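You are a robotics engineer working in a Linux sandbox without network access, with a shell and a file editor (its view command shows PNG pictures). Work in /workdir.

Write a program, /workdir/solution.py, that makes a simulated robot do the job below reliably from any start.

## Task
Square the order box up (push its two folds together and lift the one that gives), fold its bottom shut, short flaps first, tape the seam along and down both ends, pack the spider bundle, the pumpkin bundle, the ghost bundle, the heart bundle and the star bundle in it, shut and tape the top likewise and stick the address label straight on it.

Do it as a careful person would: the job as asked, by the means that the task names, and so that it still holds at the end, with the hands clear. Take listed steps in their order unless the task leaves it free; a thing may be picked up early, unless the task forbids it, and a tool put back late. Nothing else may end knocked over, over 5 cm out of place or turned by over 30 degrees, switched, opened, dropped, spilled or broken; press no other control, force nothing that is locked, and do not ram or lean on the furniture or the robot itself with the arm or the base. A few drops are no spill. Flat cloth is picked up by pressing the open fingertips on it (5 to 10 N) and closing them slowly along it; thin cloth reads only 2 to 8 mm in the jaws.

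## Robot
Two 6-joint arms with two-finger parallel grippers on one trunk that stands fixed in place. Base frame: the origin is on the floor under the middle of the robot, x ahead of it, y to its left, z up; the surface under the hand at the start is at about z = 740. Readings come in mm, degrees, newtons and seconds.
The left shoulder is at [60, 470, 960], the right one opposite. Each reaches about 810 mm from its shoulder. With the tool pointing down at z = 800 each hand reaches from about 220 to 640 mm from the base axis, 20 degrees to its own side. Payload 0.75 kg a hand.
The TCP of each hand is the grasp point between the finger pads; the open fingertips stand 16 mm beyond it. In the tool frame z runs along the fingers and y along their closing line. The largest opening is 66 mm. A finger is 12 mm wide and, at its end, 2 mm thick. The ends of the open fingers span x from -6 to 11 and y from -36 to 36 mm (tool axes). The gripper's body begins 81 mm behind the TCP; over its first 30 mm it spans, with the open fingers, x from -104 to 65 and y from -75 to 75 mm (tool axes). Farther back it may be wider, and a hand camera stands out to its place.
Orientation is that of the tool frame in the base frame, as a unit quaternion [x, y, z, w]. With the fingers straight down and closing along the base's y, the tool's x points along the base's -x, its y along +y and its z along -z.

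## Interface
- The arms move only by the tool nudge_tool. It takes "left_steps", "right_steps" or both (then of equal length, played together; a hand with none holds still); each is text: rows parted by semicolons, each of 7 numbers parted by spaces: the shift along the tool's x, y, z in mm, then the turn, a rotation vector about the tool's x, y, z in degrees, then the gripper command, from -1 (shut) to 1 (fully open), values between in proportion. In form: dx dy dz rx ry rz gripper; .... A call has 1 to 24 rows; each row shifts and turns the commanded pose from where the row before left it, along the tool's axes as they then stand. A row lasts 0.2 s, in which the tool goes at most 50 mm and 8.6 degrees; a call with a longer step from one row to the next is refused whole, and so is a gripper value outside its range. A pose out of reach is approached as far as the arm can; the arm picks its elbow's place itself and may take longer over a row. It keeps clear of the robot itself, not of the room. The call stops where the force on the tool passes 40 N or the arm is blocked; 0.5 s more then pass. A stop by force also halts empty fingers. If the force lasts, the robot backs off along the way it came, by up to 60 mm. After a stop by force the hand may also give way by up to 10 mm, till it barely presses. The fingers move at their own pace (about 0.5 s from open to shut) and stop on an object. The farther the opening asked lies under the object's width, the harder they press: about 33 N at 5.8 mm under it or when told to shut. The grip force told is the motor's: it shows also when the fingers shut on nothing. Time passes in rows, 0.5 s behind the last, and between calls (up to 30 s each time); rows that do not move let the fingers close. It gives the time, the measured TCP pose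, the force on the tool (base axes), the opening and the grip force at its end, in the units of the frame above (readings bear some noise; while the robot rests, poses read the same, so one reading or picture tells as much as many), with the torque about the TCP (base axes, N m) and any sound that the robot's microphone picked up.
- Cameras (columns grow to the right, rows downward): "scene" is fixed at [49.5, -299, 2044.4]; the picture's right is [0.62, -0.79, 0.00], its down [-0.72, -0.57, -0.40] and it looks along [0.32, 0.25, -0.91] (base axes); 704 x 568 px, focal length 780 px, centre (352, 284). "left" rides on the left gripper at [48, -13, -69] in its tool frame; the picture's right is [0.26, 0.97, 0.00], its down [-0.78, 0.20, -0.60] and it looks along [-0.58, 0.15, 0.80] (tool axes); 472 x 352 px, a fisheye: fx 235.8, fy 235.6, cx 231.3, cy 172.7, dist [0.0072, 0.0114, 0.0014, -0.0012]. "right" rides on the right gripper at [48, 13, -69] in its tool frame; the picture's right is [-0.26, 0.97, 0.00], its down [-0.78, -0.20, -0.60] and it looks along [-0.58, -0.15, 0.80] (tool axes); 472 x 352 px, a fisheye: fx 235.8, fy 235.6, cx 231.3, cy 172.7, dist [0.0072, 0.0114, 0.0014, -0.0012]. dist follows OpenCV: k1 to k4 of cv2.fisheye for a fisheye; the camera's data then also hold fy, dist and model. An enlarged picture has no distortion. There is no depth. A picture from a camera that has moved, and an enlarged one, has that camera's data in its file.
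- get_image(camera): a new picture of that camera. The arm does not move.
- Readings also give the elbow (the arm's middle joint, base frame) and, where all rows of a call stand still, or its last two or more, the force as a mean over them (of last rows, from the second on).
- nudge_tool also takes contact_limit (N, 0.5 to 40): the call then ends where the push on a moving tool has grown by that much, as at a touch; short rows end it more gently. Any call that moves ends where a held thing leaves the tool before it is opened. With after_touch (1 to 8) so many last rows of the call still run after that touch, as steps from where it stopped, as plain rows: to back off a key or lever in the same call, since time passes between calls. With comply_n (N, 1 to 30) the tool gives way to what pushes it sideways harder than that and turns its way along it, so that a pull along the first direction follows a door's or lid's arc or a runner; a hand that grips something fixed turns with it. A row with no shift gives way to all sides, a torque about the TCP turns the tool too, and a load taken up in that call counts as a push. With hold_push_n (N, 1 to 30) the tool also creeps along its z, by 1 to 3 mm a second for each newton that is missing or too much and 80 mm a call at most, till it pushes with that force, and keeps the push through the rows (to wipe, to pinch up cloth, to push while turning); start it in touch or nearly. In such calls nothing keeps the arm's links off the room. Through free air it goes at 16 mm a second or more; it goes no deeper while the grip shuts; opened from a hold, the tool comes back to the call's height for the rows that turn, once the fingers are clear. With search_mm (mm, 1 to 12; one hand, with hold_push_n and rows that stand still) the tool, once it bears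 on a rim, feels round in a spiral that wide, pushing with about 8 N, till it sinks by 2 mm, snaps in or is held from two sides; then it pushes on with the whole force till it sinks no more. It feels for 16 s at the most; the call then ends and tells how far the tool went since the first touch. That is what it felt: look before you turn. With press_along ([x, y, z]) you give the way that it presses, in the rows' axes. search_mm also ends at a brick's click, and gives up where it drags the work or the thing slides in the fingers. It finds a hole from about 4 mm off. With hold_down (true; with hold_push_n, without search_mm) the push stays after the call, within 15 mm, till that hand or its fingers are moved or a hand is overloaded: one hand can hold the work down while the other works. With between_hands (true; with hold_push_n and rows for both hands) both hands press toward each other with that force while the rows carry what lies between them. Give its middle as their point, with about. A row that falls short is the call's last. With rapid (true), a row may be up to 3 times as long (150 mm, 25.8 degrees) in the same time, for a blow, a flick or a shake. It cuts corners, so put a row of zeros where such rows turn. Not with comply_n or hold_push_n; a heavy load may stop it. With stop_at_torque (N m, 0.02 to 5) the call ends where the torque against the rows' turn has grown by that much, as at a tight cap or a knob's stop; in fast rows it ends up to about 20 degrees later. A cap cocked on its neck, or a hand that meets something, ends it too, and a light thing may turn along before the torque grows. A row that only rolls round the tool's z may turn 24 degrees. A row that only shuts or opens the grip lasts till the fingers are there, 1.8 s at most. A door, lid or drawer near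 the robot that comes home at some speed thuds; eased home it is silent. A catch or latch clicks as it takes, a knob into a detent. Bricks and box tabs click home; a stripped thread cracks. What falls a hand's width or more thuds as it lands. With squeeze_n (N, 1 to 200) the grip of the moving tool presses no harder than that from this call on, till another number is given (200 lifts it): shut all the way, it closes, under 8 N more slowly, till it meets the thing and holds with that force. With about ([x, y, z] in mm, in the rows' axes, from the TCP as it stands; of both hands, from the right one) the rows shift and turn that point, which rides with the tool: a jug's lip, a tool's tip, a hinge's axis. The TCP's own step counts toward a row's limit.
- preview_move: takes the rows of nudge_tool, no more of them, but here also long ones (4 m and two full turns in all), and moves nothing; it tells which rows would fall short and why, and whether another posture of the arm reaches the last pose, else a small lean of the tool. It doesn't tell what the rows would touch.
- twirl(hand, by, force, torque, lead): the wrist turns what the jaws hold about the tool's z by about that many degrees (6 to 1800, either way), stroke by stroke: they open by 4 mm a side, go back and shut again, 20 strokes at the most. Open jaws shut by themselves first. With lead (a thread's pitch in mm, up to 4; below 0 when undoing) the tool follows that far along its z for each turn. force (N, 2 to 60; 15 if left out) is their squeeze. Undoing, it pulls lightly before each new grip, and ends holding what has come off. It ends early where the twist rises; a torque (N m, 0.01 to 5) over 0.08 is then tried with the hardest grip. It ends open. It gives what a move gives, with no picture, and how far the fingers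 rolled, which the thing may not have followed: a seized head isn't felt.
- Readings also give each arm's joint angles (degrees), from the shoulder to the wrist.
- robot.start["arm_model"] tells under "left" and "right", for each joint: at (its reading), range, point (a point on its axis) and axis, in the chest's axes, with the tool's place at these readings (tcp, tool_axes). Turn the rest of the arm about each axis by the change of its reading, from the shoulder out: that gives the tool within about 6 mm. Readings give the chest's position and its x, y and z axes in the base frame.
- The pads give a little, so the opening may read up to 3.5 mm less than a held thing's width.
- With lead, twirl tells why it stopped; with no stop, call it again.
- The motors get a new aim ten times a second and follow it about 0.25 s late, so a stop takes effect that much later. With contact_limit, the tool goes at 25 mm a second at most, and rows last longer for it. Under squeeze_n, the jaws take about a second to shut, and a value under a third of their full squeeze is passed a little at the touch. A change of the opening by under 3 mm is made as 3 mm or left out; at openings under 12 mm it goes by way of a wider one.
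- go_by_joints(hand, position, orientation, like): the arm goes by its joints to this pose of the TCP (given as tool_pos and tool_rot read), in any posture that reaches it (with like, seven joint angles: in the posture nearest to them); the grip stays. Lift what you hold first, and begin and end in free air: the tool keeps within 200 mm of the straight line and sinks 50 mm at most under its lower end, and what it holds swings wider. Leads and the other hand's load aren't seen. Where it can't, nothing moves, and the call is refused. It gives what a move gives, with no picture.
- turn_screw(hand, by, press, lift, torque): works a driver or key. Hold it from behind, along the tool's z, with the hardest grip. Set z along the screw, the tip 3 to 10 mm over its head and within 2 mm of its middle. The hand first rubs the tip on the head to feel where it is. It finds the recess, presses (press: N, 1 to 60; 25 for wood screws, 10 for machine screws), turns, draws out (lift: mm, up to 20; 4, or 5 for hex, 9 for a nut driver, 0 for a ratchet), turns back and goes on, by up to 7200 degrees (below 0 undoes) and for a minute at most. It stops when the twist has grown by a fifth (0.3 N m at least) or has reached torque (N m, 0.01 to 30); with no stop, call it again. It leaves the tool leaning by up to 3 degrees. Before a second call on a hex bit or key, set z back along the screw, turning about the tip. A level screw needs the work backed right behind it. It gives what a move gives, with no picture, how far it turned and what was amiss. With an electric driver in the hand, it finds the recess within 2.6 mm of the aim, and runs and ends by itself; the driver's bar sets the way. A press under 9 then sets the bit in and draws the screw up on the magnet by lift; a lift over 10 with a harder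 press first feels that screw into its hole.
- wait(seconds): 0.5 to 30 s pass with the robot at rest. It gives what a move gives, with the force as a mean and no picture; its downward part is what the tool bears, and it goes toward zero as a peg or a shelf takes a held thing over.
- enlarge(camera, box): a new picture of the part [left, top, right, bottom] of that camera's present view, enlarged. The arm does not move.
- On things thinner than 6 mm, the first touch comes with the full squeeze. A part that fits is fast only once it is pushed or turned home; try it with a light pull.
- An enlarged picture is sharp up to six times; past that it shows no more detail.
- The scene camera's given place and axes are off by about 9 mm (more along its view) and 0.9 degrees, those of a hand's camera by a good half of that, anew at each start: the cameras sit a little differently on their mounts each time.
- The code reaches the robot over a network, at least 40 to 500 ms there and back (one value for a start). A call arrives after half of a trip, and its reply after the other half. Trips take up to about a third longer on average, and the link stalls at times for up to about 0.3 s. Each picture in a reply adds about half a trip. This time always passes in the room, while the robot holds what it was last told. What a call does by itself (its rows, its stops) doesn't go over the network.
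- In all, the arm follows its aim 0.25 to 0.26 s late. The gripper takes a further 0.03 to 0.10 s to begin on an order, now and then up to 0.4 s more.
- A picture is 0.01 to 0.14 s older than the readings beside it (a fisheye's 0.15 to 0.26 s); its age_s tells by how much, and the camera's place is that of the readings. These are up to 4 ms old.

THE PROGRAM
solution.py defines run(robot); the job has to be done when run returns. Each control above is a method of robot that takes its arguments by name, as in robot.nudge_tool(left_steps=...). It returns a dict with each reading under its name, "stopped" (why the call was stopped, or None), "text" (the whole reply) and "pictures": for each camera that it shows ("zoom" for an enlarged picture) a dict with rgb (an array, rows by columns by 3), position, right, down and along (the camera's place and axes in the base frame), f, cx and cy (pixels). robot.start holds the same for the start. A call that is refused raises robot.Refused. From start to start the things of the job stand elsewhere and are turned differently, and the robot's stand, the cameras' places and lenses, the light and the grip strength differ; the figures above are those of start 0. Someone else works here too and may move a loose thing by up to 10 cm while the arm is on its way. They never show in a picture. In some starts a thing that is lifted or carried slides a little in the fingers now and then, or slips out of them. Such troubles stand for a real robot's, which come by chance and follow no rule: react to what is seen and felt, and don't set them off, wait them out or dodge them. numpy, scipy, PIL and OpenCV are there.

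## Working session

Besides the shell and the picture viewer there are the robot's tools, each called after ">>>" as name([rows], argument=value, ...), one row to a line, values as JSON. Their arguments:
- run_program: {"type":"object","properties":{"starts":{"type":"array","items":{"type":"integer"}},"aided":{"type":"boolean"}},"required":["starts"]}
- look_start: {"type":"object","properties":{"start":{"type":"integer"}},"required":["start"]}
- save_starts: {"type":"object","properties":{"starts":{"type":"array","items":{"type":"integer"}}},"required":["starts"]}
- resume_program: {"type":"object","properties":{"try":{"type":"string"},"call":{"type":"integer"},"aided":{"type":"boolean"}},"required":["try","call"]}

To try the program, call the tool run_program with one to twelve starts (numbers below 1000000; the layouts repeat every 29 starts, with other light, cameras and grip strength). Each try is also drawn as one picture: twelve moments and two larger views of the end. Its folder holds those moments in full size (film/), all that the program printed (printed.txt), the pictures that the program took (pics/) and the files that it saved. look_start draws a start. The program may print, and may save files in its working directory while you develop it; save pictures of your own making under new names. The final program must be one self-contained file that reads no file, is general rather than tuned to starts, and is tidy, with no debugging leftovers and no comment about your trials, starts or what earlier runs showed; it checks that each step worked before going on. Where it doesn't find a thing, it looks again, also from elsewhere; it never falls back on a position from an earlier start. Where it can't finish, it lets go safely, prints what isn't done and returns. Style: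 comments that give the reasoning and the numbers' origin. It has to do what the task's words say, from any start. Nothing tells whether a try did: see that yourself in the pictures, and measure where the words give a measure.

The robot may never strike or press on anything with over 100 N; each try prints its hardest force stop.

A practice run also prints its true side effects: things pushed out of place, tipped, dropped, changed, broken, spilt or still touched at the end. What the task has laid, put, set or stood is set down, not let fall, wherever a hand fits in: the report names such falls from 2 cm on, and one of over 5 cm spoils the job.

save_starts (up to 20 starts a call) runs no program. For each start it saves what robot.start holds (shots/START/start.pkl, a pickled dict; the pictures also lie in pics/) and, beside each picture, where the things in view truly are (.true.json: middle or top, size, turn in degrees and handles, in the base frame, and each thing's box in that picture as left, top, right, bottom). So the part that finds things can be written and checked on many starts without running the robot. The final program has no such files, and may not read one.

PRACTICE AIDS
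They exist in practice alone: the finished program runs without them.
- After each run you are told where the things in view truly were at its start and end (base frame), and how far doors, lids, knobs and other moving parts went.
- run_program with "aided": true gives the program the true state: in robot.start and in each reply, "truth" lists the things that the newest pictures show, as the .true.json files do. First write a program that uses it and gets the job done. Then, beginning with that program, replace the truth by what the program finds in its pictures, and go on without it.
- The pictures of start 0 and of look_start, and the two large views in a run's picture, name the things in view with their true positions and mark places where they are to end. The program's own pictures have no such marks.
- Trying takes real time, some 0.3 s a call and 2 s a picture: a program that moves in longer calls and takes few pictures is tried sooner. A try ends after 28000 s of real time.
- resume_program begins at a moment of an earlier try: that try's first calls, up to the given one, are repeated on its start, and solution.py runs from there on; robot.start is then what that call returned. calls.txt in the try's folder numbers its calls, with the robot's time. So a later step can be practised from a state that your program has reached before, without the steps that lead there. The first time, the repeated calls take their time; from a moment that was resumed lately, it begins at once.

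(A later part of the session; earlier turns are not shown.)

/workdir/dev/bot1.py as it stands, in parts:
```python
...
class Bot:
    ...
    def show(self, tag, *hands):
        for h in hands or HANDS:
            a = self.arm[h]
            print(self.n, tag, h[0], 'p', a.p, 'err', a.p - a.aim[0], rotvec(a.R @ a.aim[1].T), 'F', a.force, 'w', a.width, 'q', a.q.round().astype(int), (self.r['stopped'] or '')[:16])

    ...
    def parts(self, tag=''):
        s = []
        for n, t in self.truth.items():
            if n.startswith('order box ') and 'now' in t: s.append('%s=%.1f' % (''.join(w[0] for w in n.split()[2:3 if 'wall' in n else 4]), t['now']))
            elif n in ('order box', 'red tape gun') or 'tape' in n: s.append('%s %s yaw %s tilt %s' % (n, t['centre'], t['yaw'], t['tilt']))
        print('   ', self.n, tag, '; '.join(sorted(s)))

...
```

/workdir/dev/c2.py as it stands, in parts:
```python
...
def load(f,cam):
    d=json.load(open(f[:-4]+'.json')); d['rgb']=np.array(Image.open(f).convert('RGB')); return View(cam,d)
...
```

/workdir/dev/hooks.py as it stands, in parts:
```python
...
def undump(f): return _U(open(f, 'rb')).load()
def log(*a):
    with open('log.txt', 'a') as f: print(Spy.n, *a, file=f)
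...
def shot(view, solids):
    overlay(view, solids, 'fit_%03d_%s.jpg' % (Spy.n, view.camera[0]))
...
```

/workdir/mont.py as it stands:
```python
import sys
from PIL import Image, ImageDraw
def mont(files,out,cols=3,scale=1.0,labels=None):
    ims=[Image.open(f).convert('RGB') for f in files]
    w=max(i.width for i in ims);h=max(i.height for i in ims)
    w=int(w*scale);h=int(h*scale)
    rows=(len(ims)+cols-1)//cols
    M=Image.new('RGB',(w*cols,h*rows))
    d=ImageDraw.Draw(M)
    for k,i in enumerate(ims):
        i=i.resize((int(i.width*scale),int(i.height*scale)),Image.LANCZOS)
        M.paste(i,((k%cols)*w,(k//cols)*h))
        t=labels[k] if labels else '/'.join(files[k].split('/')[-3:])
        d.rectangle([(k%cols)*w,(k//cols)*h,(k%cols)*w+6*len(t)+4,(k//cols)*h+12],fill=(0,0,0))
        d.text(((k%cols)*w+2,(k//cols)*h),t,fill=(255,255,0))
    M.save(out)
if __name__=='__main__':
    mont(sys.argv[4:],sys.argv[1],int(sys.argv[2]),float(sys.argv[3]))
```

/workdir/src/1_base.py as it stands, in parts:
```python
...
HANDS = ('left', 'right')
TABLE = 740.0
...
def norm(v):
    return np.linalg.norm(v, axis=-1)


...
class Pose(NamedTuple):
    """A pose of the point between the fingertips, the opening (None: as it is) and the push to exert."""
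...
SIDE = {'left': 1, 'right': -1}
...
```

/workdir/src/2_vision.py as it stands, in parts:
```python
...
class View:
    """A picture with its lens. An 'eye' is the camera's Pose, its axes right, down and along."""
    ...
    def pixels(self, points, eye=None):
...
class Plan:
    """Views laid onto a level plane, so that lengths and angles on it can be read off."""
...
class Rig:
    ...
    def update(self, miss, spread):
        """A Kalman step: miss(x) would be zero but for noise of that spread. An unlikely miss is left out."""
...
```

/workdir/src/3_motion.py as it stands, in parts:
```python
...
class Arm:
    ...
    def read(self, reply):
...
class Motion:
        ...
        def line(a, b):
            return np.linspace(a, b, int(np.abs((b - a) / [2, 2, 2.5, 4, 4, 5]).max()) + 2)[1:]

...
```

View /workdir/v/a.png

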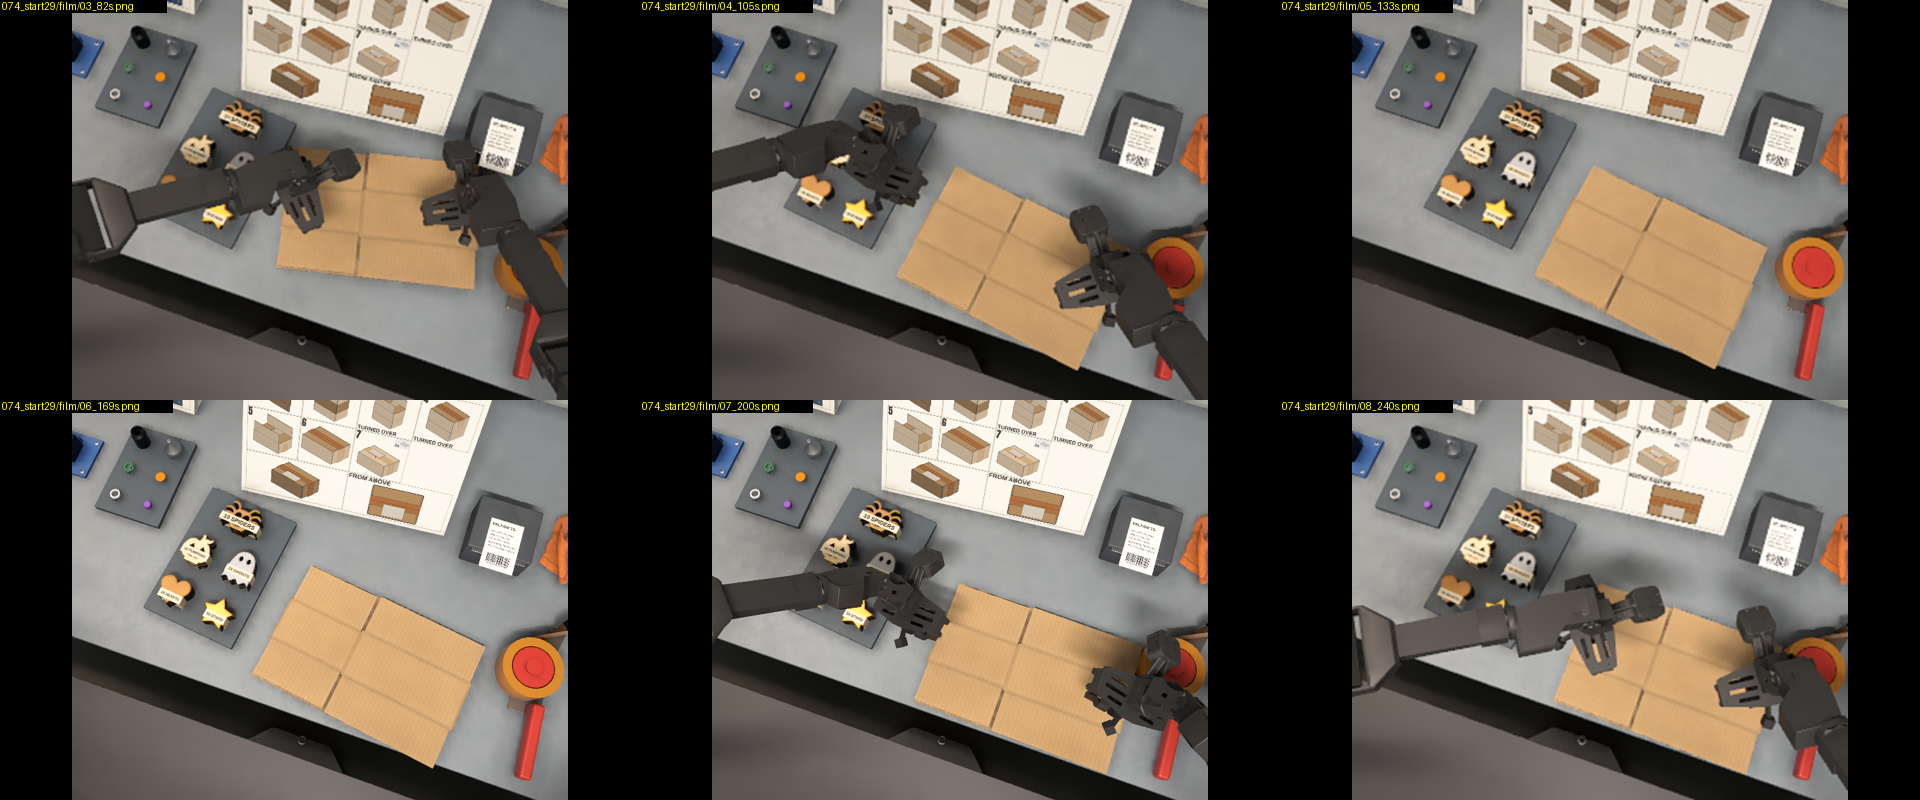

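```bash
cd /workdir; cat dev/off.py; cat > dev/r1.py <<'E'
import sys,glob
exec(open('/workdir/dev/off.py').read())
for d in sorted(glob.glob('/workdir/runs/07[34]_start*')):
    fs=sorted(glob.glob(d+'/state_*.pkl'),key=lambda f:int(f.split('_')[-2]))
    st=undump(fs[0])[0]; rig=st['rig']; sd=np.sqrt(np.diag(rig.covariance))
    L=[l for l in open(d+'/log.txt') if 'feel_down' in l]
    zs={}
    for l in L[:7]:
        for h,z,f in re.findall(r' ([lr]) \[\s*-?\d+\s+-?\d+\s+(\d+)\] err \[[^]]*\] F \[\s*-?\d+\s+-?\d+\s+(-?\d+)\]',l):
            if int(f)>=8: zs.setdefault(h,int(z)-740)
    print(d[-11:], 'L cam',rig.x[12:15],'z',rig.x[8].round(1),'| R cam',rig.x[30:33],sd[30:33],'z',rig.x[26].round(1),zs)
E
python3 dev/r1.py
```

```text
"""offline helpers: load the src modules into this namespace"""
import glob, pickle, sys, time
for f in sorted(glob.glob('/workdir/src/*.py')): exec(compile(open(f).read(), f, 'exec'))
np.set_printoptions(precision=1, suppress=True, linewidth=200)
import json
_G=globals()
class _U(pickle.Unpickler):
    def persistent_load(s,n): return _G[n]
def state(f):
    job=Job.__new__(Job); vars(job).update(_U(open(glob.glob(f)[0],'rb')).load()[0]); return job
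def show(plan,gamma=0.7): return (255*np.clip(np.nan_to_num(plan.rgb)/255,0,1)**gamma).astype(np.uint8)
def write(ims,cols,name='v/a.png'):
    h=max(i.shape[0] for i in ims); w=max(i.shape[1] for i in ims); ims=[np.pad(i,((0,h-i.shape[0]),(0,w-i.shape[1]),(0,0))) for i in ims]
    while len(ims)%cols: ims.append(ims[0]*0)
    cv2.imwrite('/workdir/'+name,np.vstack([np.hstack(ims[i:i+cols]) for i in range(0,len(ims),cols)])[...,::-1])
def shot(st):
    S=pickle.load(open(f'/workdir/shots/{st}/start.pkl','rb')); T={}
    for c in ('scene','left','right'): T.update({t['name']:t for t in json.load(open(f'/workdir/shots/{st}/pics/000_{c}.true.json'))['things']})
    class R:
        start=S
        def get_image(s,camera): return dict(S,text='',pictures={camera:S['pictures'][camera]})
    return Job(R()),TTraceback (most recent call last):
  File "/workdir/dev/r1.py", line 5, in <module>
    st=undump(fs[0])[0]; rig=st['rig']; sd=np.sqrt(np.diag(rig.covariance))
       ^^^^^^
NameError: name 'undump' is not defined
```

```bash
cd /workdir; sed -i "s/st=undump(fs\[0\])\[0\]; rig=st\['rig'\]/rig=state(fs[0]).rig/" dev/r1.py; python3 dev/r1.py; python3 mont.py v/a.png 3 1.0 runs/074_start29/pics/0{28,32,35,37,40}_right.png runs/074_start54/pics/000_right.png
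```

```text
073_start29 L cam [ 4.  -9.4 -1.8] z -1.3 | R cam [-6.  10.3  1.9] [1.2 1.4 2.1] z 5.8 {'r': 9, 'l': 0}
073_start31 L cam [-10.5   7.5   6.9] z 1.2 | R cam [-7.4 -1.5  4.1] [0.7 0.7 1. ] z -0.2 {'l': 1, 'r': -1}
073_start33 L cam [ 1.8 -1.1 -2.4] z -0.2 | R cam [ 0.6 -4.2  7.6] [0.7 0.7 0.9] z 0.6 {'r': 0, 'l': -1}
073_start34 L cam [-5.2  8.8 11.5] z 1.2 | R cam [-2.7 -3.7  3.8] [0.7 0.7 0.9] z -1.1 {'l': 2, 'r': -1}
073_start36 L cam [-0.6  2.1  3.1] z 0.3 | R cam [-3.4 -0.2  2.7] [0.7 0.7 1. ] z -2.0 {'r': -2, 'l': 1}
073_start37 L cam [-10.4   5.7   8.9] z 0.6 | R cam [ 0.6 -4.4 -1. ] [0.7 0.7 0.9] z -2.1 {'r': 3, 'l': -1}
073_start38 L cam [ 0.  -0.3 -5.8] z -0.7 | R cam [6.4 1.8 4.3] [0.7 0.7 0.9] z -1.5 {'r': 0, 'l': 1}
073_start40 L cam [-0.8 -1.2 -4.1] z -1.2 | R cam [-2.   2.7 -1.8] [0.7 0.7 1. ] z 0.8 {'r': 0, 'l': 0}
073_start43 L cam [-3.   3.5  6. ] z 0.2 | R cam [-1.4 -6.5  0.7] [0.7 0.7 0.9] z 0.3 {'l': 0, 'r': 0}
073_start48 L cam [-2.3  4.2  6.6] z -0.5 | R cam [ 0.6  2.1 -3.8] [0.7 0.7 1. ] z 0.9 {'r': 1, 'l': 0}
073_start53 L cam [0.8 3.4 9.1] z 0.3 | R cam [ 1.3 -0.  -0.9] [0.7 0.7 0.9] z -2.8 {'r': 6, 'l': 1}
073_start54 L cam [-5.5 -0.9  4. ] z -0.6 | R cam [ 0.9 -7.7  5. ] [0.7 0.7 0.9] z -2.5 {'r': 0, 'l': -1}
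074_start29 L cam [ 4.1 -9.6 -1.7] z -0.9 | R cam [-6.2 10.4  2.4] [1.2 1.4 2.1] z 5.8 {'r': 9, 'l': 1}
074_start30 L cam [-4.  -9.4  4.1] z -0.4 | R cam [ 1.2 -3.  -3.8] [0.7 0.7 0.9] z 0.1 {'r': 0, 'l': 0}
074_start31 L cam [-11.2   8.2   7. ] z 0.8 | R cam [-7.5 -1.6  4. ] [0.7 0.7 1. ] z 0.2 {'r': -1, 'l': 0}
074_start36 L cam [-0.6  2.5  3.3] z 0.2 | R cam [-3.1  0.2  2.8] [0.7 0.7 1. ] z -1.7 {'r': -1, 'l': 1}
074_start37 L cam [-10.5   5.2   8.7] z 0.7 | R cam [ 0.5 -4.2 -1. ] [0.7 0.7 0.9] z -2.5 {'r': -1, 'l': -2}
074_start38 L cam [-0.4 -0.2 -4.9] z -0.4 | R cam [6.9 2.  3.5] [0.7 0.7 0.9] z -2.0 {'r': 0, 'l': 2}
074_start40 L cam [-0.7 -1.3 -3.8] z -1.2 | R cam [-1.5  2.9 -1.6] [0.7 0.7 1. ] z 1.2 {'l': 0, 'r': 0}
074_start48 L cam [-2.5  3.7  6.7] z 0.1 | R cam [ 0.7  2.5 -4.1] [0.7 0.7 1. ] z 0.8 {'r': 0, 'l': 0}
074_start53 L cam [ 0.4  3.5 10. ] z 0.7 | R cam [ 0.9  0.9 -1.2] [0.7 0.7 0.9] z -1.3 {'r': 0, 'l': 1}
074_start54 L cam [-5.6 -1.   4. ] z -0.1 | R cam [ 1.2 -7.6  5.2] [0.7 0.7 0.9] z -1.6 {'r': 0, 'l': -1}
```

View /workdir/v/a.png

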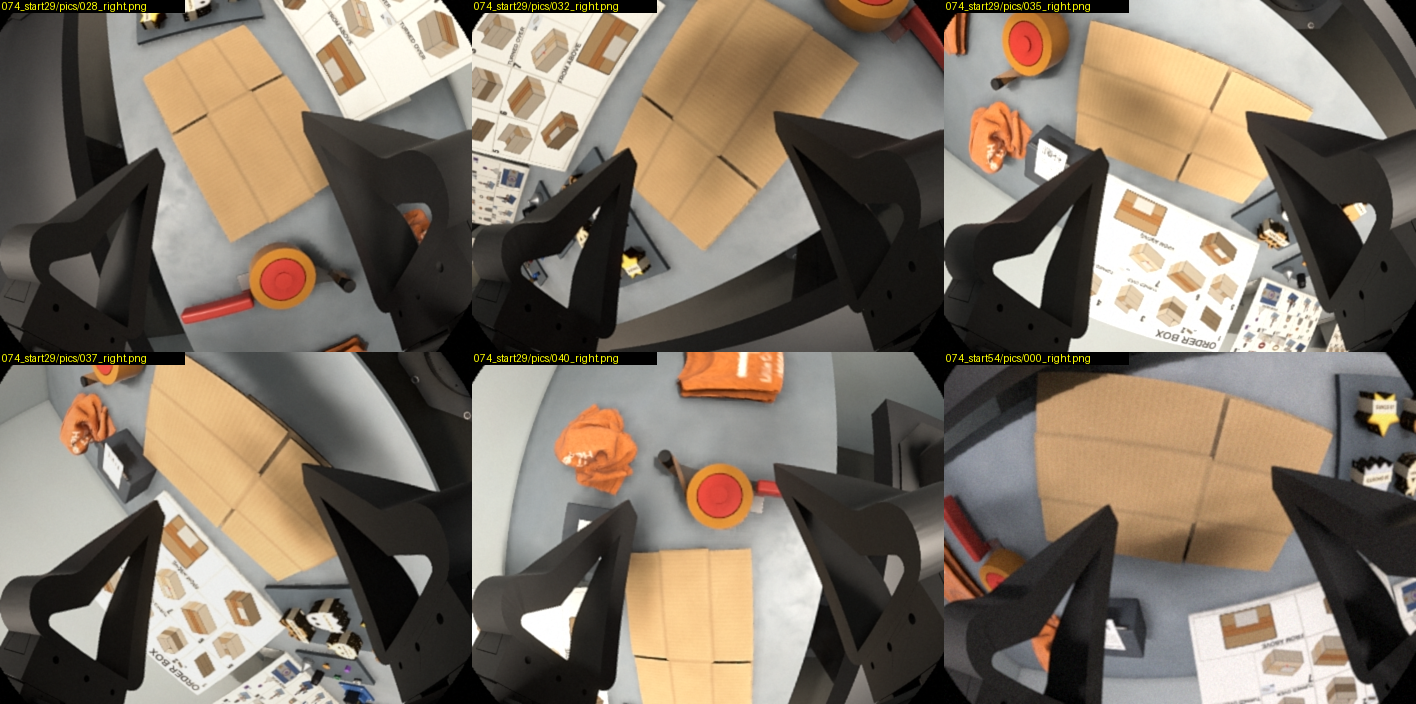

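```bash
cd /workdir; cat > dev/r2.py <<'E'
import glob,re,numpy as np
for d in sorted(glob.glob('/workdir/runs/07[234]_start*')):
    L=open(d+'/log.txt').read().split('\n'); out=[]
    for i,l in enumerate(L):
        if ' span ' in l:
            prev=[x for x in L[i-9:i] if 'open_folds' in x and '| r' in x]
            def F(x): return [np.array(list(map(int,f.split()))) for f in re.findall(r'F \[([^]]*)\]',x)]
            q=re.findall(r'q \[([^]]*)\]',prev[-3]); f3,f4=F(prev[-3]),F(prev[-2])
            zs=re.findall(r' [lr] \[\s*-?\d+\s+-?\d+\s+(\d+)\]',prev[-3])
            th=re.findall(r' l=(\d+)',L[i-1]); tilt=re.findall(r'tilt (\S+)',L[i-1])
            out.append('th%s t%s F%d/%d %d/%d q2 %s/%s z%d/%d'%(th and th[0],tilt and tilt[0],abs(f3[0][1]),abs(f3[1][1]),abs(f4[0][1]),abs(f4[1][1]),q[0].split()[2],q[1].split()[2],int(zs[0])-740,int(zs[1])-740))
    print(d[-11:].replace('_start',' '),' | '.join(out[:5]))
E
python3 dev/r2.py
```

```text
072 11 th30 t0 F27/26 28/23 q2 111/124 z2/5
072 20 th31 t1 F32/28 28/21 q2 43/129 z4/8
072 22 th34 t0 F22/26 23/17 q2 42/147 z-1/10
072 26 th28 t0 F37/27 22/20 q2 47/129 z0/7
/072 3 th30 t0 F31/29 26/19 q2 53/130 z1/8
/072 7 
/072 8 
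/072 9 
073 29 th32 t1 F24/25 26/24 q2 56/129 z0/13
073 31 th2 t10 F28/25 31/21 q2 51/147 z1/7 | th30 t0 F31/26 26/20 q2 67/131 z1/8
073 33 th30 t0 F26/25 22/20 q2 53/133 z-1/7
073 34 th29 t0 F29/27 25/22 q2 83/129 z2/5
073 36 th30 t0 F32/31 22/25 q2 44/133 z1/8
073 37 th31 t0 F28/29 33/24 q2 40/119 z0/12
073 38 th32 t0 F28/28 26/20 q2 48/126 z1/7
073 40 th30 t0 F29/25 26/21 q2 109/126 z0/6
073 43 th29 t0 F33/27 26/21 q2 67/111 z1/7
073 48 th33 t1 F30/26 26/22 q2 93/138 z3/9
073 53 th2 t0 F2/0 4/0 q2 75/123 z17/19 | th30 t0 F35/29 26/20 q2 75/126 z1/10
073 54 th2 t11 F28/28 29/26 q2 91/136 z3/5 | th35 t0 F29/28 23/21 q2 90/137 z2/4
074 29 th2 t0 F4/1 3/0 q2 90/129 z9/26
074 30 th31 t0 F25/30 24/22 q2 51/124 z0/7
074 31 th29 t0 F28/27 20/17 q2 50/147 z1/8
074 36 th29 t0 F31/24 29/22 q2 40/123 z2/8
074 37 th31 t0 F29/27 26/22 q2 45/117 z-1/12
074 38 th30 t0 F34/24 25/20 q2 62/124 z3/9
074 40 th31 t0 F28/23 28/23 q2 109/126 z0/6
074 48 th31 t0 F28/27 26/20 q2 100/135 z0/8
074 53 th31 t0 F30/27 25/21 q2 64/129 z1/8
074 54 th34 t1 F29/28 24/22 q2 87/133 z3/6
```

```bash
cd /workdir; cat > dev/r3.py <<'E'
exec(open('/workdir/dev/off.py').read())
from PIL import Image
ims=[]
for d in sorted(glob.glob('/workdir/runs/073_start*'))+['/workdir/runs/074_start30']+sorted(glob.glob('/workdir/runs/072_start*')):
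  row=[]
  for hand in HANDS:
    fs=sorted(glob.glob(d+'/pics/0*_%s.png'%hand))[1:6]
    vs=[]
    for f in fs:
        j=json.load(open(f[:-3]+'json')); j['rgb']=np.array(Image.open(f).convert('RGB')); vs.append(View(hand,j))
    s=SIDE[hand]
    R=np.column_stack([[0.26*s,.97,0],[-.78,.2*s,-.6],[-.58,.15*s,.8]]); u,_,v=np.linalg.svd(R); eye=Pose(np.array([48,-13*s,-85.]),u@v)
    b=np.max([v.rgb.mean(-1)/np.percentile(v.rgb,75) for v in vs],axis=0).astype(np.float32)
    for side in (-1,1):
        res=[]
        for xs,ys in (((-8,22),(20,50)),((-14,32),(12,64))):
            spots=np.stack(np.meshgrid(np.arange(*xs,0.2),side*np.arange(*ys,0.2),0,indexing='ij'),-1)[:,:,0]
            px=vs[0].pixels(spots,eye).astype(np.float32); sh=cv2.remap(b,px[...,0],px[...,1],cv2.INTER_LINEAR)
            dark=sh<np.percentile(sh,(3,80)).mean(); k=(spots[dark]@[1,-0.2*side,0]).argmax(); res.append(spots[dark][k][:2])
        row.append('%s%s'%(res[0],'' if norm(res[0]-res[1])<0.5 else ' NEW %s'%res[1]))
        if 'start29' in d or 'start34' in d: ims.append(cv2.cvtColor(np.clip(sh*200,0,255).astype(np.uint8)[::-1],cv2.COLOR_GRAY2RGB))
  print(d[-11:],*row)
write(ims,4)
E
python3 dev/r3.py
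```

```text
073_start29 [  4.6 -24.6] [ 4.4 40.8] [ 13.2 -45.6] [ 8.8 31.4]
073_start31 [ 15.4 -44. ] [15.2 28.4] [ 13.8 -35. ] [14.4 36.2]
073_start33 [ 21.8 -49.8] NEW [ 25.8 -51. ] [ 7.2 33.4] NEW [16.8 50. ] [  3.8 -33.4] [ 5.  40.8] NEW [27.8 63.6]
073_start34 [  9.4 -44. ] [ 8.4 31.2] [  9.2 -31.6] [ 9.8 37.6]
073_start36 [  7.  -36.6] [ 6.6 33.4] [  9.2 -34.4] [ 9.8 35.2]
073_start37 [ 15.  -41.6] [14.6 32.2] [  7.8 -27.6] [ 8.  38.8]
073_start38 [ 11.2 -32.6] [11.2 29.4] [ -1.4 -38.4] [-0.2 32. ]
073_start40 [  9.  -32.4] [ 9.2 31.8] [ 10.6 -34.4] NEW [ 18. -56.] [10.8 31.6] NEW [30.8 60.4]
073_start43 [  9.6 -38.6] [ 9.4 33. ] [  9.6 -26.4] NEW [  9.8 -27. ] [10.2 40.6]
073_start48 [  7.6 -39.6] [ 7.2 33. ] [  9.8 -32.2] [10.2 31.2] NEW [24.6 62.4]
073_start53 [  3.4 -38.8] [ 3.4 36.4] [  7.8 -31.4] [ 8.2 34.4] NEW [31.8 54.6]
073_start54 [ 13.2 -33.6] [13.2 36.2] [  4.8 -28.6] NEW [ 19. -56.] [ 5.4 42. ]
074_start30 [ 11.6 -26. ] [11.2 44. ] NEW [31.4 45.2] [  8.8 -28.4] [ 9.  35.2]
072_start11 [ 10.2 -34. ] [ 9.  31.8] [ 14.8 -30.2] NEW [ 20.6 -52.6] [15.2 30. ]
072_start20 [  7.  -35.6] [ 6.8 32. ] [  9.2 -38.8] [10.  40.4]
072_start22 [  9.8 -34. ] [10.2 36.4] [ 13.4 -31. ] [13.8 34.8]
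072_start26 [  6.  -34.8] [ 5.6 38.2] [  5.6 -32.6] [ 5.8 28.8] NEW [25.4 63.4]
/072_start3 [ 11.2 -32.2] NEW [ 19.2 -62.8] [11.2 29.2] [  6.  -28.8] [ 5.4 32.4] NEW [26.8 56. ]
/072_start7 [  9.6 -33.2] [ 9.8 34. ] [  3.8 -29.4] [ 3.6 36.8]
/072_start8 [  6.2 -32.6] [ 5.8 37. ] [  3.6 -40.2] NEW [  3.4 -39.6] [ 3.8 26.4]
/072_start9 [  6.8 -30.6] [ 6.6 31. ] [  9.8 -36.2] [10. 38.]
```

```bash
cd /workdir; python3 -c "
import cv2
i=cv2.imread('v/a.png'); cv2.imwrite('v/a.png',cv2.resize(i,None,fx=1.4,fy=1.4))"
```

```text
(no output)
```

View /workdir/v/a.png

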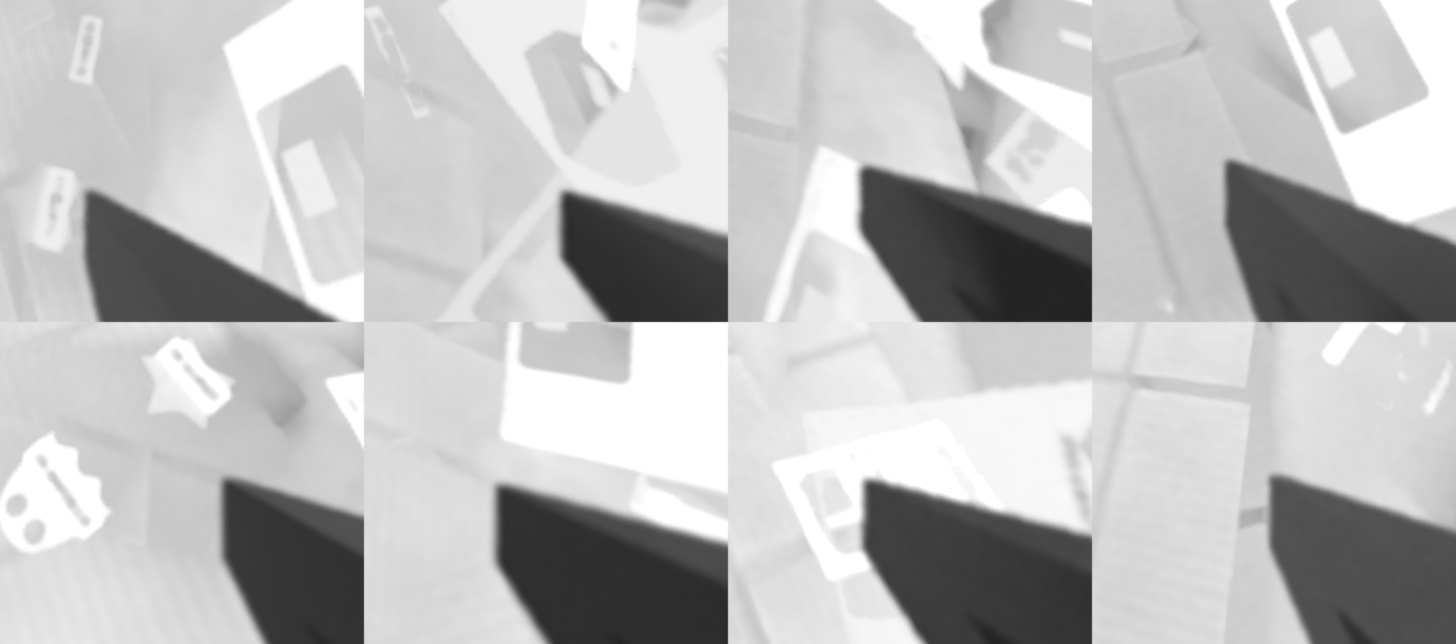

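```bash
cd /workdir; python3 - <<'E'
s=open('dev/r3.py').read()
s=s.replace("dark=sh<np.percentile(sh,(3,80)).mean();","dark=sh<np.percentile(sh,(3,80 if xs[0]==-8 else 60)).mean()\n            if xs[0]!=-8: parts=cv2.connectedComponents(dark.astype(np.uint8))[1]; dark=parts==np.bincount(parts[dark]).argmax()\n           ")
open('dev/r3.py','w').write(s)
E
python3 dev/r3.py
```

```text
073_start29 [  4.6 -24.6] [ 4.4 40.8] [ 13.2 -45.6] NEW [  7.8 -31.6] [ 8.8 31.4]
073_start31 [ 15.4 -44. ] NEW [ 15.2 -43.4] [15.2 28.4] [ 13.8 -35. ] [14.4 36.2]
073_start33 [ 21.8 -49.8] NEW [  7.6 -31.4] [ 7.2 33.4] [  3.8 -33.4] [ 5.  40.8] NEW [ 4.8 40.2]
073_start34 [  9.4 -44. ] [ 8.4 31.2] [  9.2 -31.6] [ 9.8 37.6]
073_start36 [  7.  -36.6] [ 6.6 33.4] [  9.2 -34.4] [ 9.8 35.2]
073_start37 [ 15.  -41.6] [14.6 32.2] [  7.8 -27.6] [ 8.  38.8]
073_start38 [ 11.2 -32.6] [11.2 29.4] [ -1.4 -38.4] [-0.2 32. ]
073_start40 [  9.  -32.4] [ 9.2 31.8] [ 10.6 -34.4] [10.8 31.6]
073_start43 [  9.6 -38.6] [ 9.4 33. ] [  9.6 -26.4] [10.2 40.6]
073_start48 [  7.6 -39.6] [ 7.2 33. ] [  9.8 -32.2] [10.2 31.2]
073_start53 [  3.4 -38.8] [ 3.4 36.4] [  7.8 -31.4] [ 8.2 34.4]
073_start54 [ 13.2 -33.6] [13.2 36.2] [  4.8 -28.6] [ 5.4 42. ]
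074_start30 [ 11.6 -26. ] [11.2 44. ] [  8.8 -28.4] [ 9.  35.2]
072_start11 [ 10.2 -34. ] [ 9.  31.8] [ 14.8 -30.2] [15.2 30. ]
072_start20 [  7.  -35.6] [ 6.8 32. ] [  9.2 -38.8] [10.  40.4]
072_start22 [  9.8 -34. ] [10.2 36.4] [ 13.4 -31. ] [13.8 34.8]
072_start26 [  6.  -34.8] [ 5.6 38.2] [  5.6 -32.6] [ 5.8 28.8]
/072_start3 [ 11.2 -32.2] [11.2 29.2] [  6.  -28.8] [ 5.4 32.4]
/072_start7 [  9.6 -33.2] [ 9.8 34. ] [  3.8 -29.4] [ 3.6 36.8]
/072_start8 [  6.2 -32.6] [ 5.8 37. ] [  3.6 -40.2] [ 3.8 26.4]
/072_start9 [  6.8 -30.6] [ 6.6 31. ] NEW [ 6.4 31.6] [  9.8 -36.2] [10. 38.]
```

```bash
cd /workdir; for s in 37 54; do ./lg 074_$s 400 '^$' 175 | sed -n '/===== 5/,$p'; done
```

```text
262 ===== 5 short
263 to/travel l [255 -8 984] err [1.3 1.8 -5.7] F [1 -6 0] w 0
264 to/travel r [421 -221 1004] err [-0.4 -1.8 1.2] F [3 2 1] w 0
266 fit l+r ok 162 0.98 s1 [324.4 -142.5 -51.2] shear 86 [-1. 16. -0. -18.] | true front [266. -186. 861.] yaw -51.0 tilt 90 b=94 lb=-17 l=86 rb=16 r=86
267 fold_short_flaps l [259 -13 951] err [1.7 1.2 4.2] F [0 0 2] w 0 | r [418 -215 957] err [-0.6 -0.2 1.2] F [0 0 2] w 0
268 fold_short_flaps l [297 -74 932] err [-4.7 -4.3 -0.7] F [-6 12 2] w 0 | r [392 -184 931] err [1.1 -3.3 -1.8] F [5 -3 6] w 0
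269 peek front [265. -189. 861.] yaw -52.0 tilt 90 bb=-2 b=94 fb=-2 lb=58 l=86 rb=61 r=86
270 fold_short_flaps l [293 -59 872] err [-4.3 5.1 -9.8] F [4 -10 3] w 0 | r [395 -188 875] err [0.5 -2.3 -6.9] F [-1 3 4] w 0
271 peek front [265. -186. 862.] yaw -52.0 tilt 90 bb=-2 b=93 lb=142 l=86 rb=137 r=87
273 fold_short_flaps l [300 -71 927] err [-1.9 -1.4 -6.5] F [1 -2 -2] w 0 | r [392 -179 933] err [1.1 1.2 -0.6] F [-1 -1 -3] w 0
274 fold_short_flaps l [285 -56 992] err [-2.8 -3.8 -7. ] F [0 0 -3] w 0 | r [405 -196 998] err [1.2 1.1 -1. ] F [0 0 -3] w 0
277 fit l+r+s ok 259 0.69 s6 [324.3 -144.4 -52. ] shear 87 [-2. 76. -1. 78.] | true front [267. -188. 861.] yaw -52.0 tilt 90 b=93 lb=86 l=87 rb=83 r=87
278 ===== 6 long
279 to/travel l [320 -46 1043] err [-0.1 1.1 3.6] F [4 -4 -1] w 0
280 to/travel r [329 -142 989] err [2.2 0.9 0.6] F [-4 -4 -1] w 33
283 fit l+r+s ok 360 0.80 s2 [323.4 -143.6 -51.7] shear 87 [-1. 76. -1. 78.] | true front [267. -188. 861.] yaw -52.0 tilt 90 b=93 lb=86 l=87 rb=83 r=87
284 fold_long_flaps r [326 -142 964] err [0.5 -0.3 0.8] F [1 2 1] w 33
285 fold_long_flaps r [325 -141 904] err [-0.5 0.6 -0.2] F [1 1 2] w 33
286 fold_long_flaps/grip r [326 -142 902] err [-0.1 -0.5 -2.5] F [1 1 2] w 60
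287 fold_long_flaps r [326 -142 889] err [-0.1 -0.3 0.4] F [0 1 3] w 59
288 peek front [267. -188. 861.] yaw -52.0 tilt 90 b=93 lb=95 l=87 rb=93 r=87
289 fold_long_flaps l [321 -47 1006] err [2.5 -1.1 6.5] F [0 0 1] w 0
290 fold_long_flaps l [280 -77 971] err [0.8 0.5 2.8] F [-2 2 6] w 0
291 peek front [266. -188. 861.] yaw -52.0 tilt 90 bb=39 b=93 lb=96 l=87 rb=94 r=87
292 fold_long_flaps/grip r [325 -143 885] err [-1.1 -1.6 -3.1] F [-1 -2 0] w 33
293 fold_long_flaps r [315 -151 1002] err [-0.1 -0.9 -1.3] F [0 0 -3] w 33
294 to/travel r [239 -127 1029] err [-0.7 0.1 4. ] F [3 3 -2] w 0
295 fold_long_flaps r [239 -125 997] err [0. 0. 0.] F [0 0 2] w 0
296 fold_long_flaps r [268 -109 968] err [-1.3 -5. -11.3] F [1 4 16] w 0
297 peek front [258. -196. 861.] yaw -53.0 tilt 90 bb=33 b=92 fb=43 lb=88 l=88 rb=87 r=88
298 fold_long_flaps l [272 -63 906] err [-6.5 -0.3 -2.2] F [-5 2 6] w 0 | r [278 -113 907] err [0.3 -4.1 -0.9] F [-2 -6 13] w 0
299 peek front [261. -172. 861.] yaw -64.0 tilt 91 bb=84 b=88 fb=90 lb=90 lt=2 l=92 rb=90
301 fold_long_flaps l [305 -41 982] err [-1.2 0.4 -5.9] F [0 0 -2] w 0 | r [251 -134 982] err [0.4 -3.5 -6.2] F [0 0 -3] w 0
304 fit l+r+s ok 285 0.74 s14 [322.7 -129.8 -70.2] shear 90 [55. 88. 49. 88.] | true front [257. -157. 861.] yaw -70.0 tilt 90 bb=49 b=89 fb=53 lb=88 l=91 rb=88 r=91
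305 wall 21:00:39 cpu 37
150 ===== 5 short
151 to/travel l [237 10 989] err [-0.7 0. -0.4] F [1 -1 2] w 0
152 to/travel r [459 -143 1002] err [-0.5 -1.6 -0.6] F [1 1 2] w 0
154 fit l+r ok 163 0.93 s1 [343.9 -97.3 -34.2] shear 87 [-0. 17. -1. -17.] | true front [300. -159. 861.] yaw -34.0 tilt 90 b=93 lb=-18 l=87 rb=16 r=87
155 fold_short_flaps l [241 7 946] err [-0. 1. 0.3] F [0 -1 2] w 0 | r [454 -138 957] err [0.3 0.3 0.7] F [1 1 2] w 0
156 fold_short_flaps l [298 -37 933] err [-2.7 -3. -0.1] F [-5 7 4] w 0 | r [420 -118 933] err [1.3 -3.6 -0.1] F [8 0 2] w 0
157 peek front [299. -159. 861.] yaw -35.0 tilt 90 b=94 lb=56 l=86 rb=58 r=86
158 fold_short_flaps l [295 -24 876] err [-0.1 6.1 -6. ] F [9 -11 6] w 0 | r [424 -120 875] err [0.3 -2.2 -6.2] F [-3 4 12] w 0
159 peek front [299. -157. 861.] yaw -36.0 tilt 90 bb=-2 b=93 lb=140 l=87 rb=137 r=87
161 fold_short_flaps l [301 -34 923] err [-0.1 -0.3 -10.5] F [1 -1 -2] w 0 | r [419 -114 933] err [0.6 0.4 -1. ] F [0 1 -2] w 0
162 fold_short_flaps l [285 -23 991] err [1.6 -1.1 -7.8] F [1 -1 -2] w 0 | r [437 -127 993] err [0.2 -0.2 -5.7] F [0 0 -2] w 0
165 fit l+r+s ok 245 0.88 s4 [343.4 -97.9 -34.9] shear 87 [-1. 77. -2. 78.] | true front [300. -159. 861.] yaw -35.0 tilt 90 b=93 lb=85 l=87 rb=83 r=87
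166 ===== 6 long
168 to/travel l [310 -5 1042] err [-0.7 0.8 2.2] F [4 -3 0] w 0
169 to/travel r [345 -95 994] err [0. 0.7 5.3] F [-3 -5 -2] w 33
172 fit l+r+s ok 254 0.82 s4 [345.1 -97.8 -35.6] shear 88 [-1. 81. -2. 78.] | true front [300. -159. 861.] yaw -35.0 tilt 90 b=93 lb=85 l=87 rb=83 r=87
173 fold_long_flaps r [346 -96 964] err [-0.5 -0.4 0.2] F [0 1 2] w 33
174 fold_long_flaps r [346 -95 905] err [-0.9 0.4 0.2] F [1 1 2] w 33
175 fold_long_flaps/grip r [345 -95 903] err [-1.5 0.3 -1.5] F [-2 -1 2] w 60
176 fold_long_flaps r [346 -95 889] err [-0.4 0.7 0.4] F [-1 1 2] w 59
177 peek front [302. -160. 861.] yaw -35.0 tilt 90 b=92 lb=95 l=88 rb=94 r=88
178 fold_long_flaps l [313 -6 1004] err [-0.8 -0.3 4.8] F [-1 0 1] w 0
179 fold_long_flaps l [282 -48 969] err [-2.1 -1.4 1.1] F [-3 0 10] w 0
180 peek front [301. -160. 861.] yaw -35.0 tilt 90 bb=41 b=93 lb=96 l=87 rb=95 r=87
181 fold_long_flaps/grip r [346 -95 886] err [-1.1 0.5 -2. ] F [0 -1 0] w 33
182 fold_long_flaps r [341 -106 1003] err [1.2 0. -0.3] F [0 -1 -2] w 33
183 to/travel r [258 -101 1029] err [-1.6 3.6 3.9] F [1 0 3] w 0
184 fold_long_flaps r [260 -104 1001] err [-0.2 0.6 1.5] F [0 0 3] w 0
185 fold_long_flaps r [285 -76 982] err [2.7 -1.7 2.7] F [-2 -2 15] w 0
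186 peek front [312. -158. 861.] yaw -34.0 tilt 90 bb=46 b=91 fb=26 lb=86 l=89 rb=88 r=89
187 fold_long_flaps l [263 -51 947] err [-16.1 -18.5 39. ] F [-7 -19 21] w 0 | r [296 -66 933] err [4.7 11.4 25.1] F [6 19 15] w 0
188 peek front [298. -175. 861.] yaw -37.0 tilt 90 bb=53 b=88 fb=67 lb=89 l=92 rb=89 r=92
190 fold_long_flaps l [299 -6 986] err [-1.1 -1.1 -2.2] F [1 0 -3] w 0 | r [274 -105 994] err [3.2 0.4 5.8] F [-1 1 -2] w 0
193 fit l+r+s ok 335 0.78 s9 [321. -101.8 -55.8] shear 90 [42. 88. 33. 88.] | true front [259. -146. 861.] yaw -56.0 tilt 90 bb=31 b=90 fb=41 lb=86 l=90 rb=86 r=90
194 wall 20:54:55 cpu 19
```

```bash
cd /workdir; cat dev/mock.py dev/mock_more.py dev/lay.py; cat dev/guns.json; python3 - <<'E'
import json
for st in (7,14):
    T={}
    for c in ('scene','left','right'): T.update({t['name']:t for t in json.load(open(f'/workdir/shots/{st}/pics/000_{c}.true.json'))['things']})
    for n,t in T.items():
        if 'order box ' not in n: print(st,n,t.get('centre'),t.get('size'),t.get('yaw'),t.get('foot_top_z'))
E
```

```text
"""kinematic dry run of the whole job on a layout: reach, leans, clearances"""
exec(open('/workdir/dev/lay.py').read())
import traceback
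V=len(sys.argv)>1 and sys.argv[1]=='v'
def say(*a):
    if V: print(*a)
log=say
def peek(*a): pass
shot_=shot
true_thing=true_roller=true_in_box=true_box=shot_bundle=lambda *a: ''
notes={}
def where():
    return (['']+[f.name for f in traceback.extract_stack() if f.filename.endswith('6_job.py') and f.name not in ('to','again','attempt','<lambda>','roll','park')])[-1]
def lean_log(hand,deg,pose):
    if deg>2: k=(STEP,where(),hand[0],'lean'); notes[k]=max(notes.get(k,0),deg)
def play(self,paths,touching):
    near=self.neighbours(); w=where()
    for rows in zip(*paths.values()):
        for hand,row in zip(paths,rows): a=self.arm[hand]; a.row=row; a.q=row.joints.copy(); a.width=max(row.aim.gap,3)
        self.rows+=1
        for hand in paths:
            a=self.arm[hand]; m,r=a.balls(); o,ro=self.arm['left' if hand=='right' else 'right'].balls()
            d=(norm(m[:,None]-o)-ro-r[:,None]).min()
            if d<0: k=(STEP,w,'arms'); notes[k]=min(notes.get(k,0),round(d))
            if w in ('take_gun','put_gun_back','take_bundle','take_label'): n=Solids.of([PLATE,FAR_SIDE])
            else: n=near
            if a.load is not None and hand=='right' and len(a.load)>1: n=Solids.of([PLATE,FAR_SIDE]).plus(at_place(BOARD.plus(BUNDLE_ZONE),self.board)).plus(at_place(FEEDER.plus(LABEL),self.label)) if w not in ('take_gun','put_gun_back') else n
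            d=(n.distance(m[:-5])-r[:-5]).min()
            if d<-3: k=(STEP,w,hand[0],'near'); notes[k]=min(notes.get(k,0),round(d))
Motion.play=play
Motion.call=lambda self,name,**k: {}
Motion.view=lambda self,*a,**k: None
Motion.feel_down=lambda self,**p: self.go(**{h:q.moved(-2*Z) for h,q in p.items()})
Job.look=lambda self,*a,**k: True
Job.see_gun=lambda *a: True
refine=lambda views,solids,like,place: place
refine_label=lambda view,near,z: near
refine_bundle=lambda view,bundle,near,z: near
exec(open('/workdir/dev/mock_more.py').read())
for st in map(int,sys.argv[1+V:]):
    shot=shot_; job=layout(st%29); shot=lambda *a: None; notes.clear(); job.rows=0; t=time.time()
    G=json.load(open('/workdir/dev/guns.json'))
    if str(st%29) in G: job.gun=np.array(G[str(st%29)],float)
    job.true_bundles=job.bundles
    job.rig.x[:36]=np.random.default_rng(st).normal(size=36)*(2*Rig.ARM_SPREAD)*0.8
    STEP=0; job.park(*HANDS); out=''
    for STEP,(name,step) in list(enumerate(job.steps()))[1:]:
        try: step()
        except Trouble as e: out='FAILED %d %s %s %s'%(STEP,name,e,[f.name for f in traceback.extract_tb(e.__traceback__) if f.filename.endswith('6_job.py')][-2:]); break
    print(st,out,'rows',job.rows,'%.0fs'%(time.time()-t),' '.join('%s=%d'%('/'.join(map(str,k)),v) for k,v in notes.items()),flush=True)
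def _loc(self,bundles):
    self.park(*HANDS)
    for b in bundles: self.bundles[b]=self.true_bundles[b.name],BOARD_TOP+BUNDLE_HEIGHT
Job.locate_bundles=_loc
Job.tape_shows=lambda self: self.to(**at_corners(Site.of(self.place, self.top.c[2] + 25), out=50)) or True
_open=Job.open_folds
def _of(self,seam):
    try: _open(self,seam)
    except Trouble as e:
        if 'did not give' not in str(e): raise
        self.box.shear=25; self.go(**{h:self.arm[h].aim.moved(80*Z) for h in HANDS})
Job.open_folds=_of
Job.again=lambda self,step,*a,**k: step()
exec(open('/workdir/dev/off.py').read())
def say(*a): print(*a)
def layout(st):
    job,T=shot(st)
    job.table_edge=find_table_edge([job.overview])
    sp=T['spider bundle'] if 'spider bundle' in T else None
    off={'spider':(0,95),'pumpkin':(-47,3),'ghost':(47,3),'heart':(-47,-92),'star':(47,-92)}
    n=next(n for n in off if n+' bundle' in T); t=T[n+' bundle']; yaw=t['yaw']
    c=np.array(t['centre'])-off[n][0]*heading(yaw)-off[n][1]*heading(yaw+90); job.board=np.array([*c[:2],yaw])
    job.bundles={n:np.array([*(c+o[0]*heading(yaw)+o[1]*heading(yaw+90))[:2],yaw]) for n,o in off.items()}
    if 'red tape gun' in T: g=T['red tape gun']; h=np.array(g['handles'][0],float); job.gun=np.array([*h[:2],yaw_of(np.array(g['centre'])-h)-10.3])
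    else: job.gun=np.array([job.table_edge+100,job.board[1]-660,0])
    l=next((t for n,t in T.items() if n=='address label'),None)
    job.label=np.array([*l['centre'][:2],wrap(l['yaw']+(90 if l['size'][0]<l['size'][1] else 0),180)]) if l else find_label([job.overview])[0]
    job.T=T
    job.place=find_flat_box([job.overview])[0]
    return job
{"11": [342.0, -347.0, 0.0], "14": [420.0, -458.0, -6.0], "9": [363.0, -572.0, -3.0], "8": [354.0, -629.0, 12.0], "5": [327.0, -521.0, 6.0], "0": [321.0, -407.0, 0.0], "19": [327.0, -398.0, 9.0], "25": [324.0, -398.0, 0.0], "2": [351.0, -497.0, 6.0], "26": [357.0, -536.0, -12.0], "24": [309.0, -560.0, 0.0], "4": [324.0, -503.0, 0.0], "22": [336.0, -395.0, 3.0], "7": [384.0, -584.0, 0.0], "20": [336.0, -581.0, -3.0], "3": [363.0, -491.0, 0.0]}7 spider bundle [604.0, 50.0, 769.0] [80.0, 55.0, 30.0] -98.0 [753.0, 784.0]
7 pumpkin bundle [519.0, 109.0, 769.0] [55.0, 62.0, 30.0] -98.0 [753.0, 784.0]
7 ghost bundle [506.0, 16.0, 769.0] [55.0, 65.0, 30.0] -98.0 [753.0, 784.0]
7 heart bundle [425.0, 122.0, 769.0] [61.0, 55.0, 30.0] -98.0 [753.0, 784.0]
7 star bundle [412.0, 29.0, 769.0] [58.0, 55.0, 30.0] -98.0 [753.0, 784.0]
7 address label [623.0, -391.0, 815.0] [62.0, 100.0, 0.0] -89.0 [814.0, 816.0]
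7 order picking board [510.0, 63.0, 747.0] [190.0, 280.0, 14.0] -98.0 [740.0, 753.0]
14 order box [483.0, -64.0, 742.0] [220.0, 91.0, 4.0] -95.0 [740.0, 743.0]
14 spider bundle [592.0, 190.0, 769.0] [80.0, 55.0, 30.0] -89.0 [753.0, 784.0]
14 pumpkin bundle [499.0, 235.0, 769.0] [55.0, 62.0, 30.0] -89.0 [753.0, 784.0]
14 ghost bundle [501.0, 141.0, 769.0] [55.0, 65.0, 30.0] -89.0 [753.0, 784.0]
14 heart bundle [404.0, 233.0, 769.0] [61.0, 55.0, 30.0] -89.0 [753.0, 784.0]
14 star bundle [406.0, 139.0, 769.0] [58.0, 55.0, 30.0] -89.0 [753.0, 784.0]
14 address label [665.0, -283.0, 815.0] [62.0, 100.0, 0.0] -90.0 [814.0, 816.0]
14 order picking board [497.0, 188.0, 747.0] [190.0, 280.0, 14.0] -89.0 [740.0, 753.0]
14 dust cap [585.0, 360.0, 760.0] [14.0, 14.0, 13.0] -90.0 [753.0, 766.0]
14 spacer ring [585.0, 430.0, 764.0] [20.0, 20.0, 5.0] -90.0 [761.0, 766.0]
14 focus lens [650.0, 360.0, 763.0] [20.0, 20.0, 3.0] -90.0 [762.0, 765.0]
```

```bash
cd /workdir; cat > dev/r4.py <<'E'
exec(open('/workdir/dev/off.py').read())
ims=[]
for st in (1,7,13,14,16,0,9,20):
    job,T=shot(st); p=Plan([job.overview],[600,100,TABLE],(600,900),1.6); im=show(p).copy()
    for x in (500,600,650,700,800): c=int((x-300)/1.6); cv2.line(im,(c,0),(c,im.shape[0]),(0,255,0) if x==650 else (0,120,255),1)
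    im=np.ascontiguousarray(np.rot90(im[::-1],1)); cv2.putText(im,str(st),(5,20),0,0.7,(255,0,0),2); ims.append(im)
write(ims,3)
E
python3 dev/r4.py
```

```text
(no output)
```

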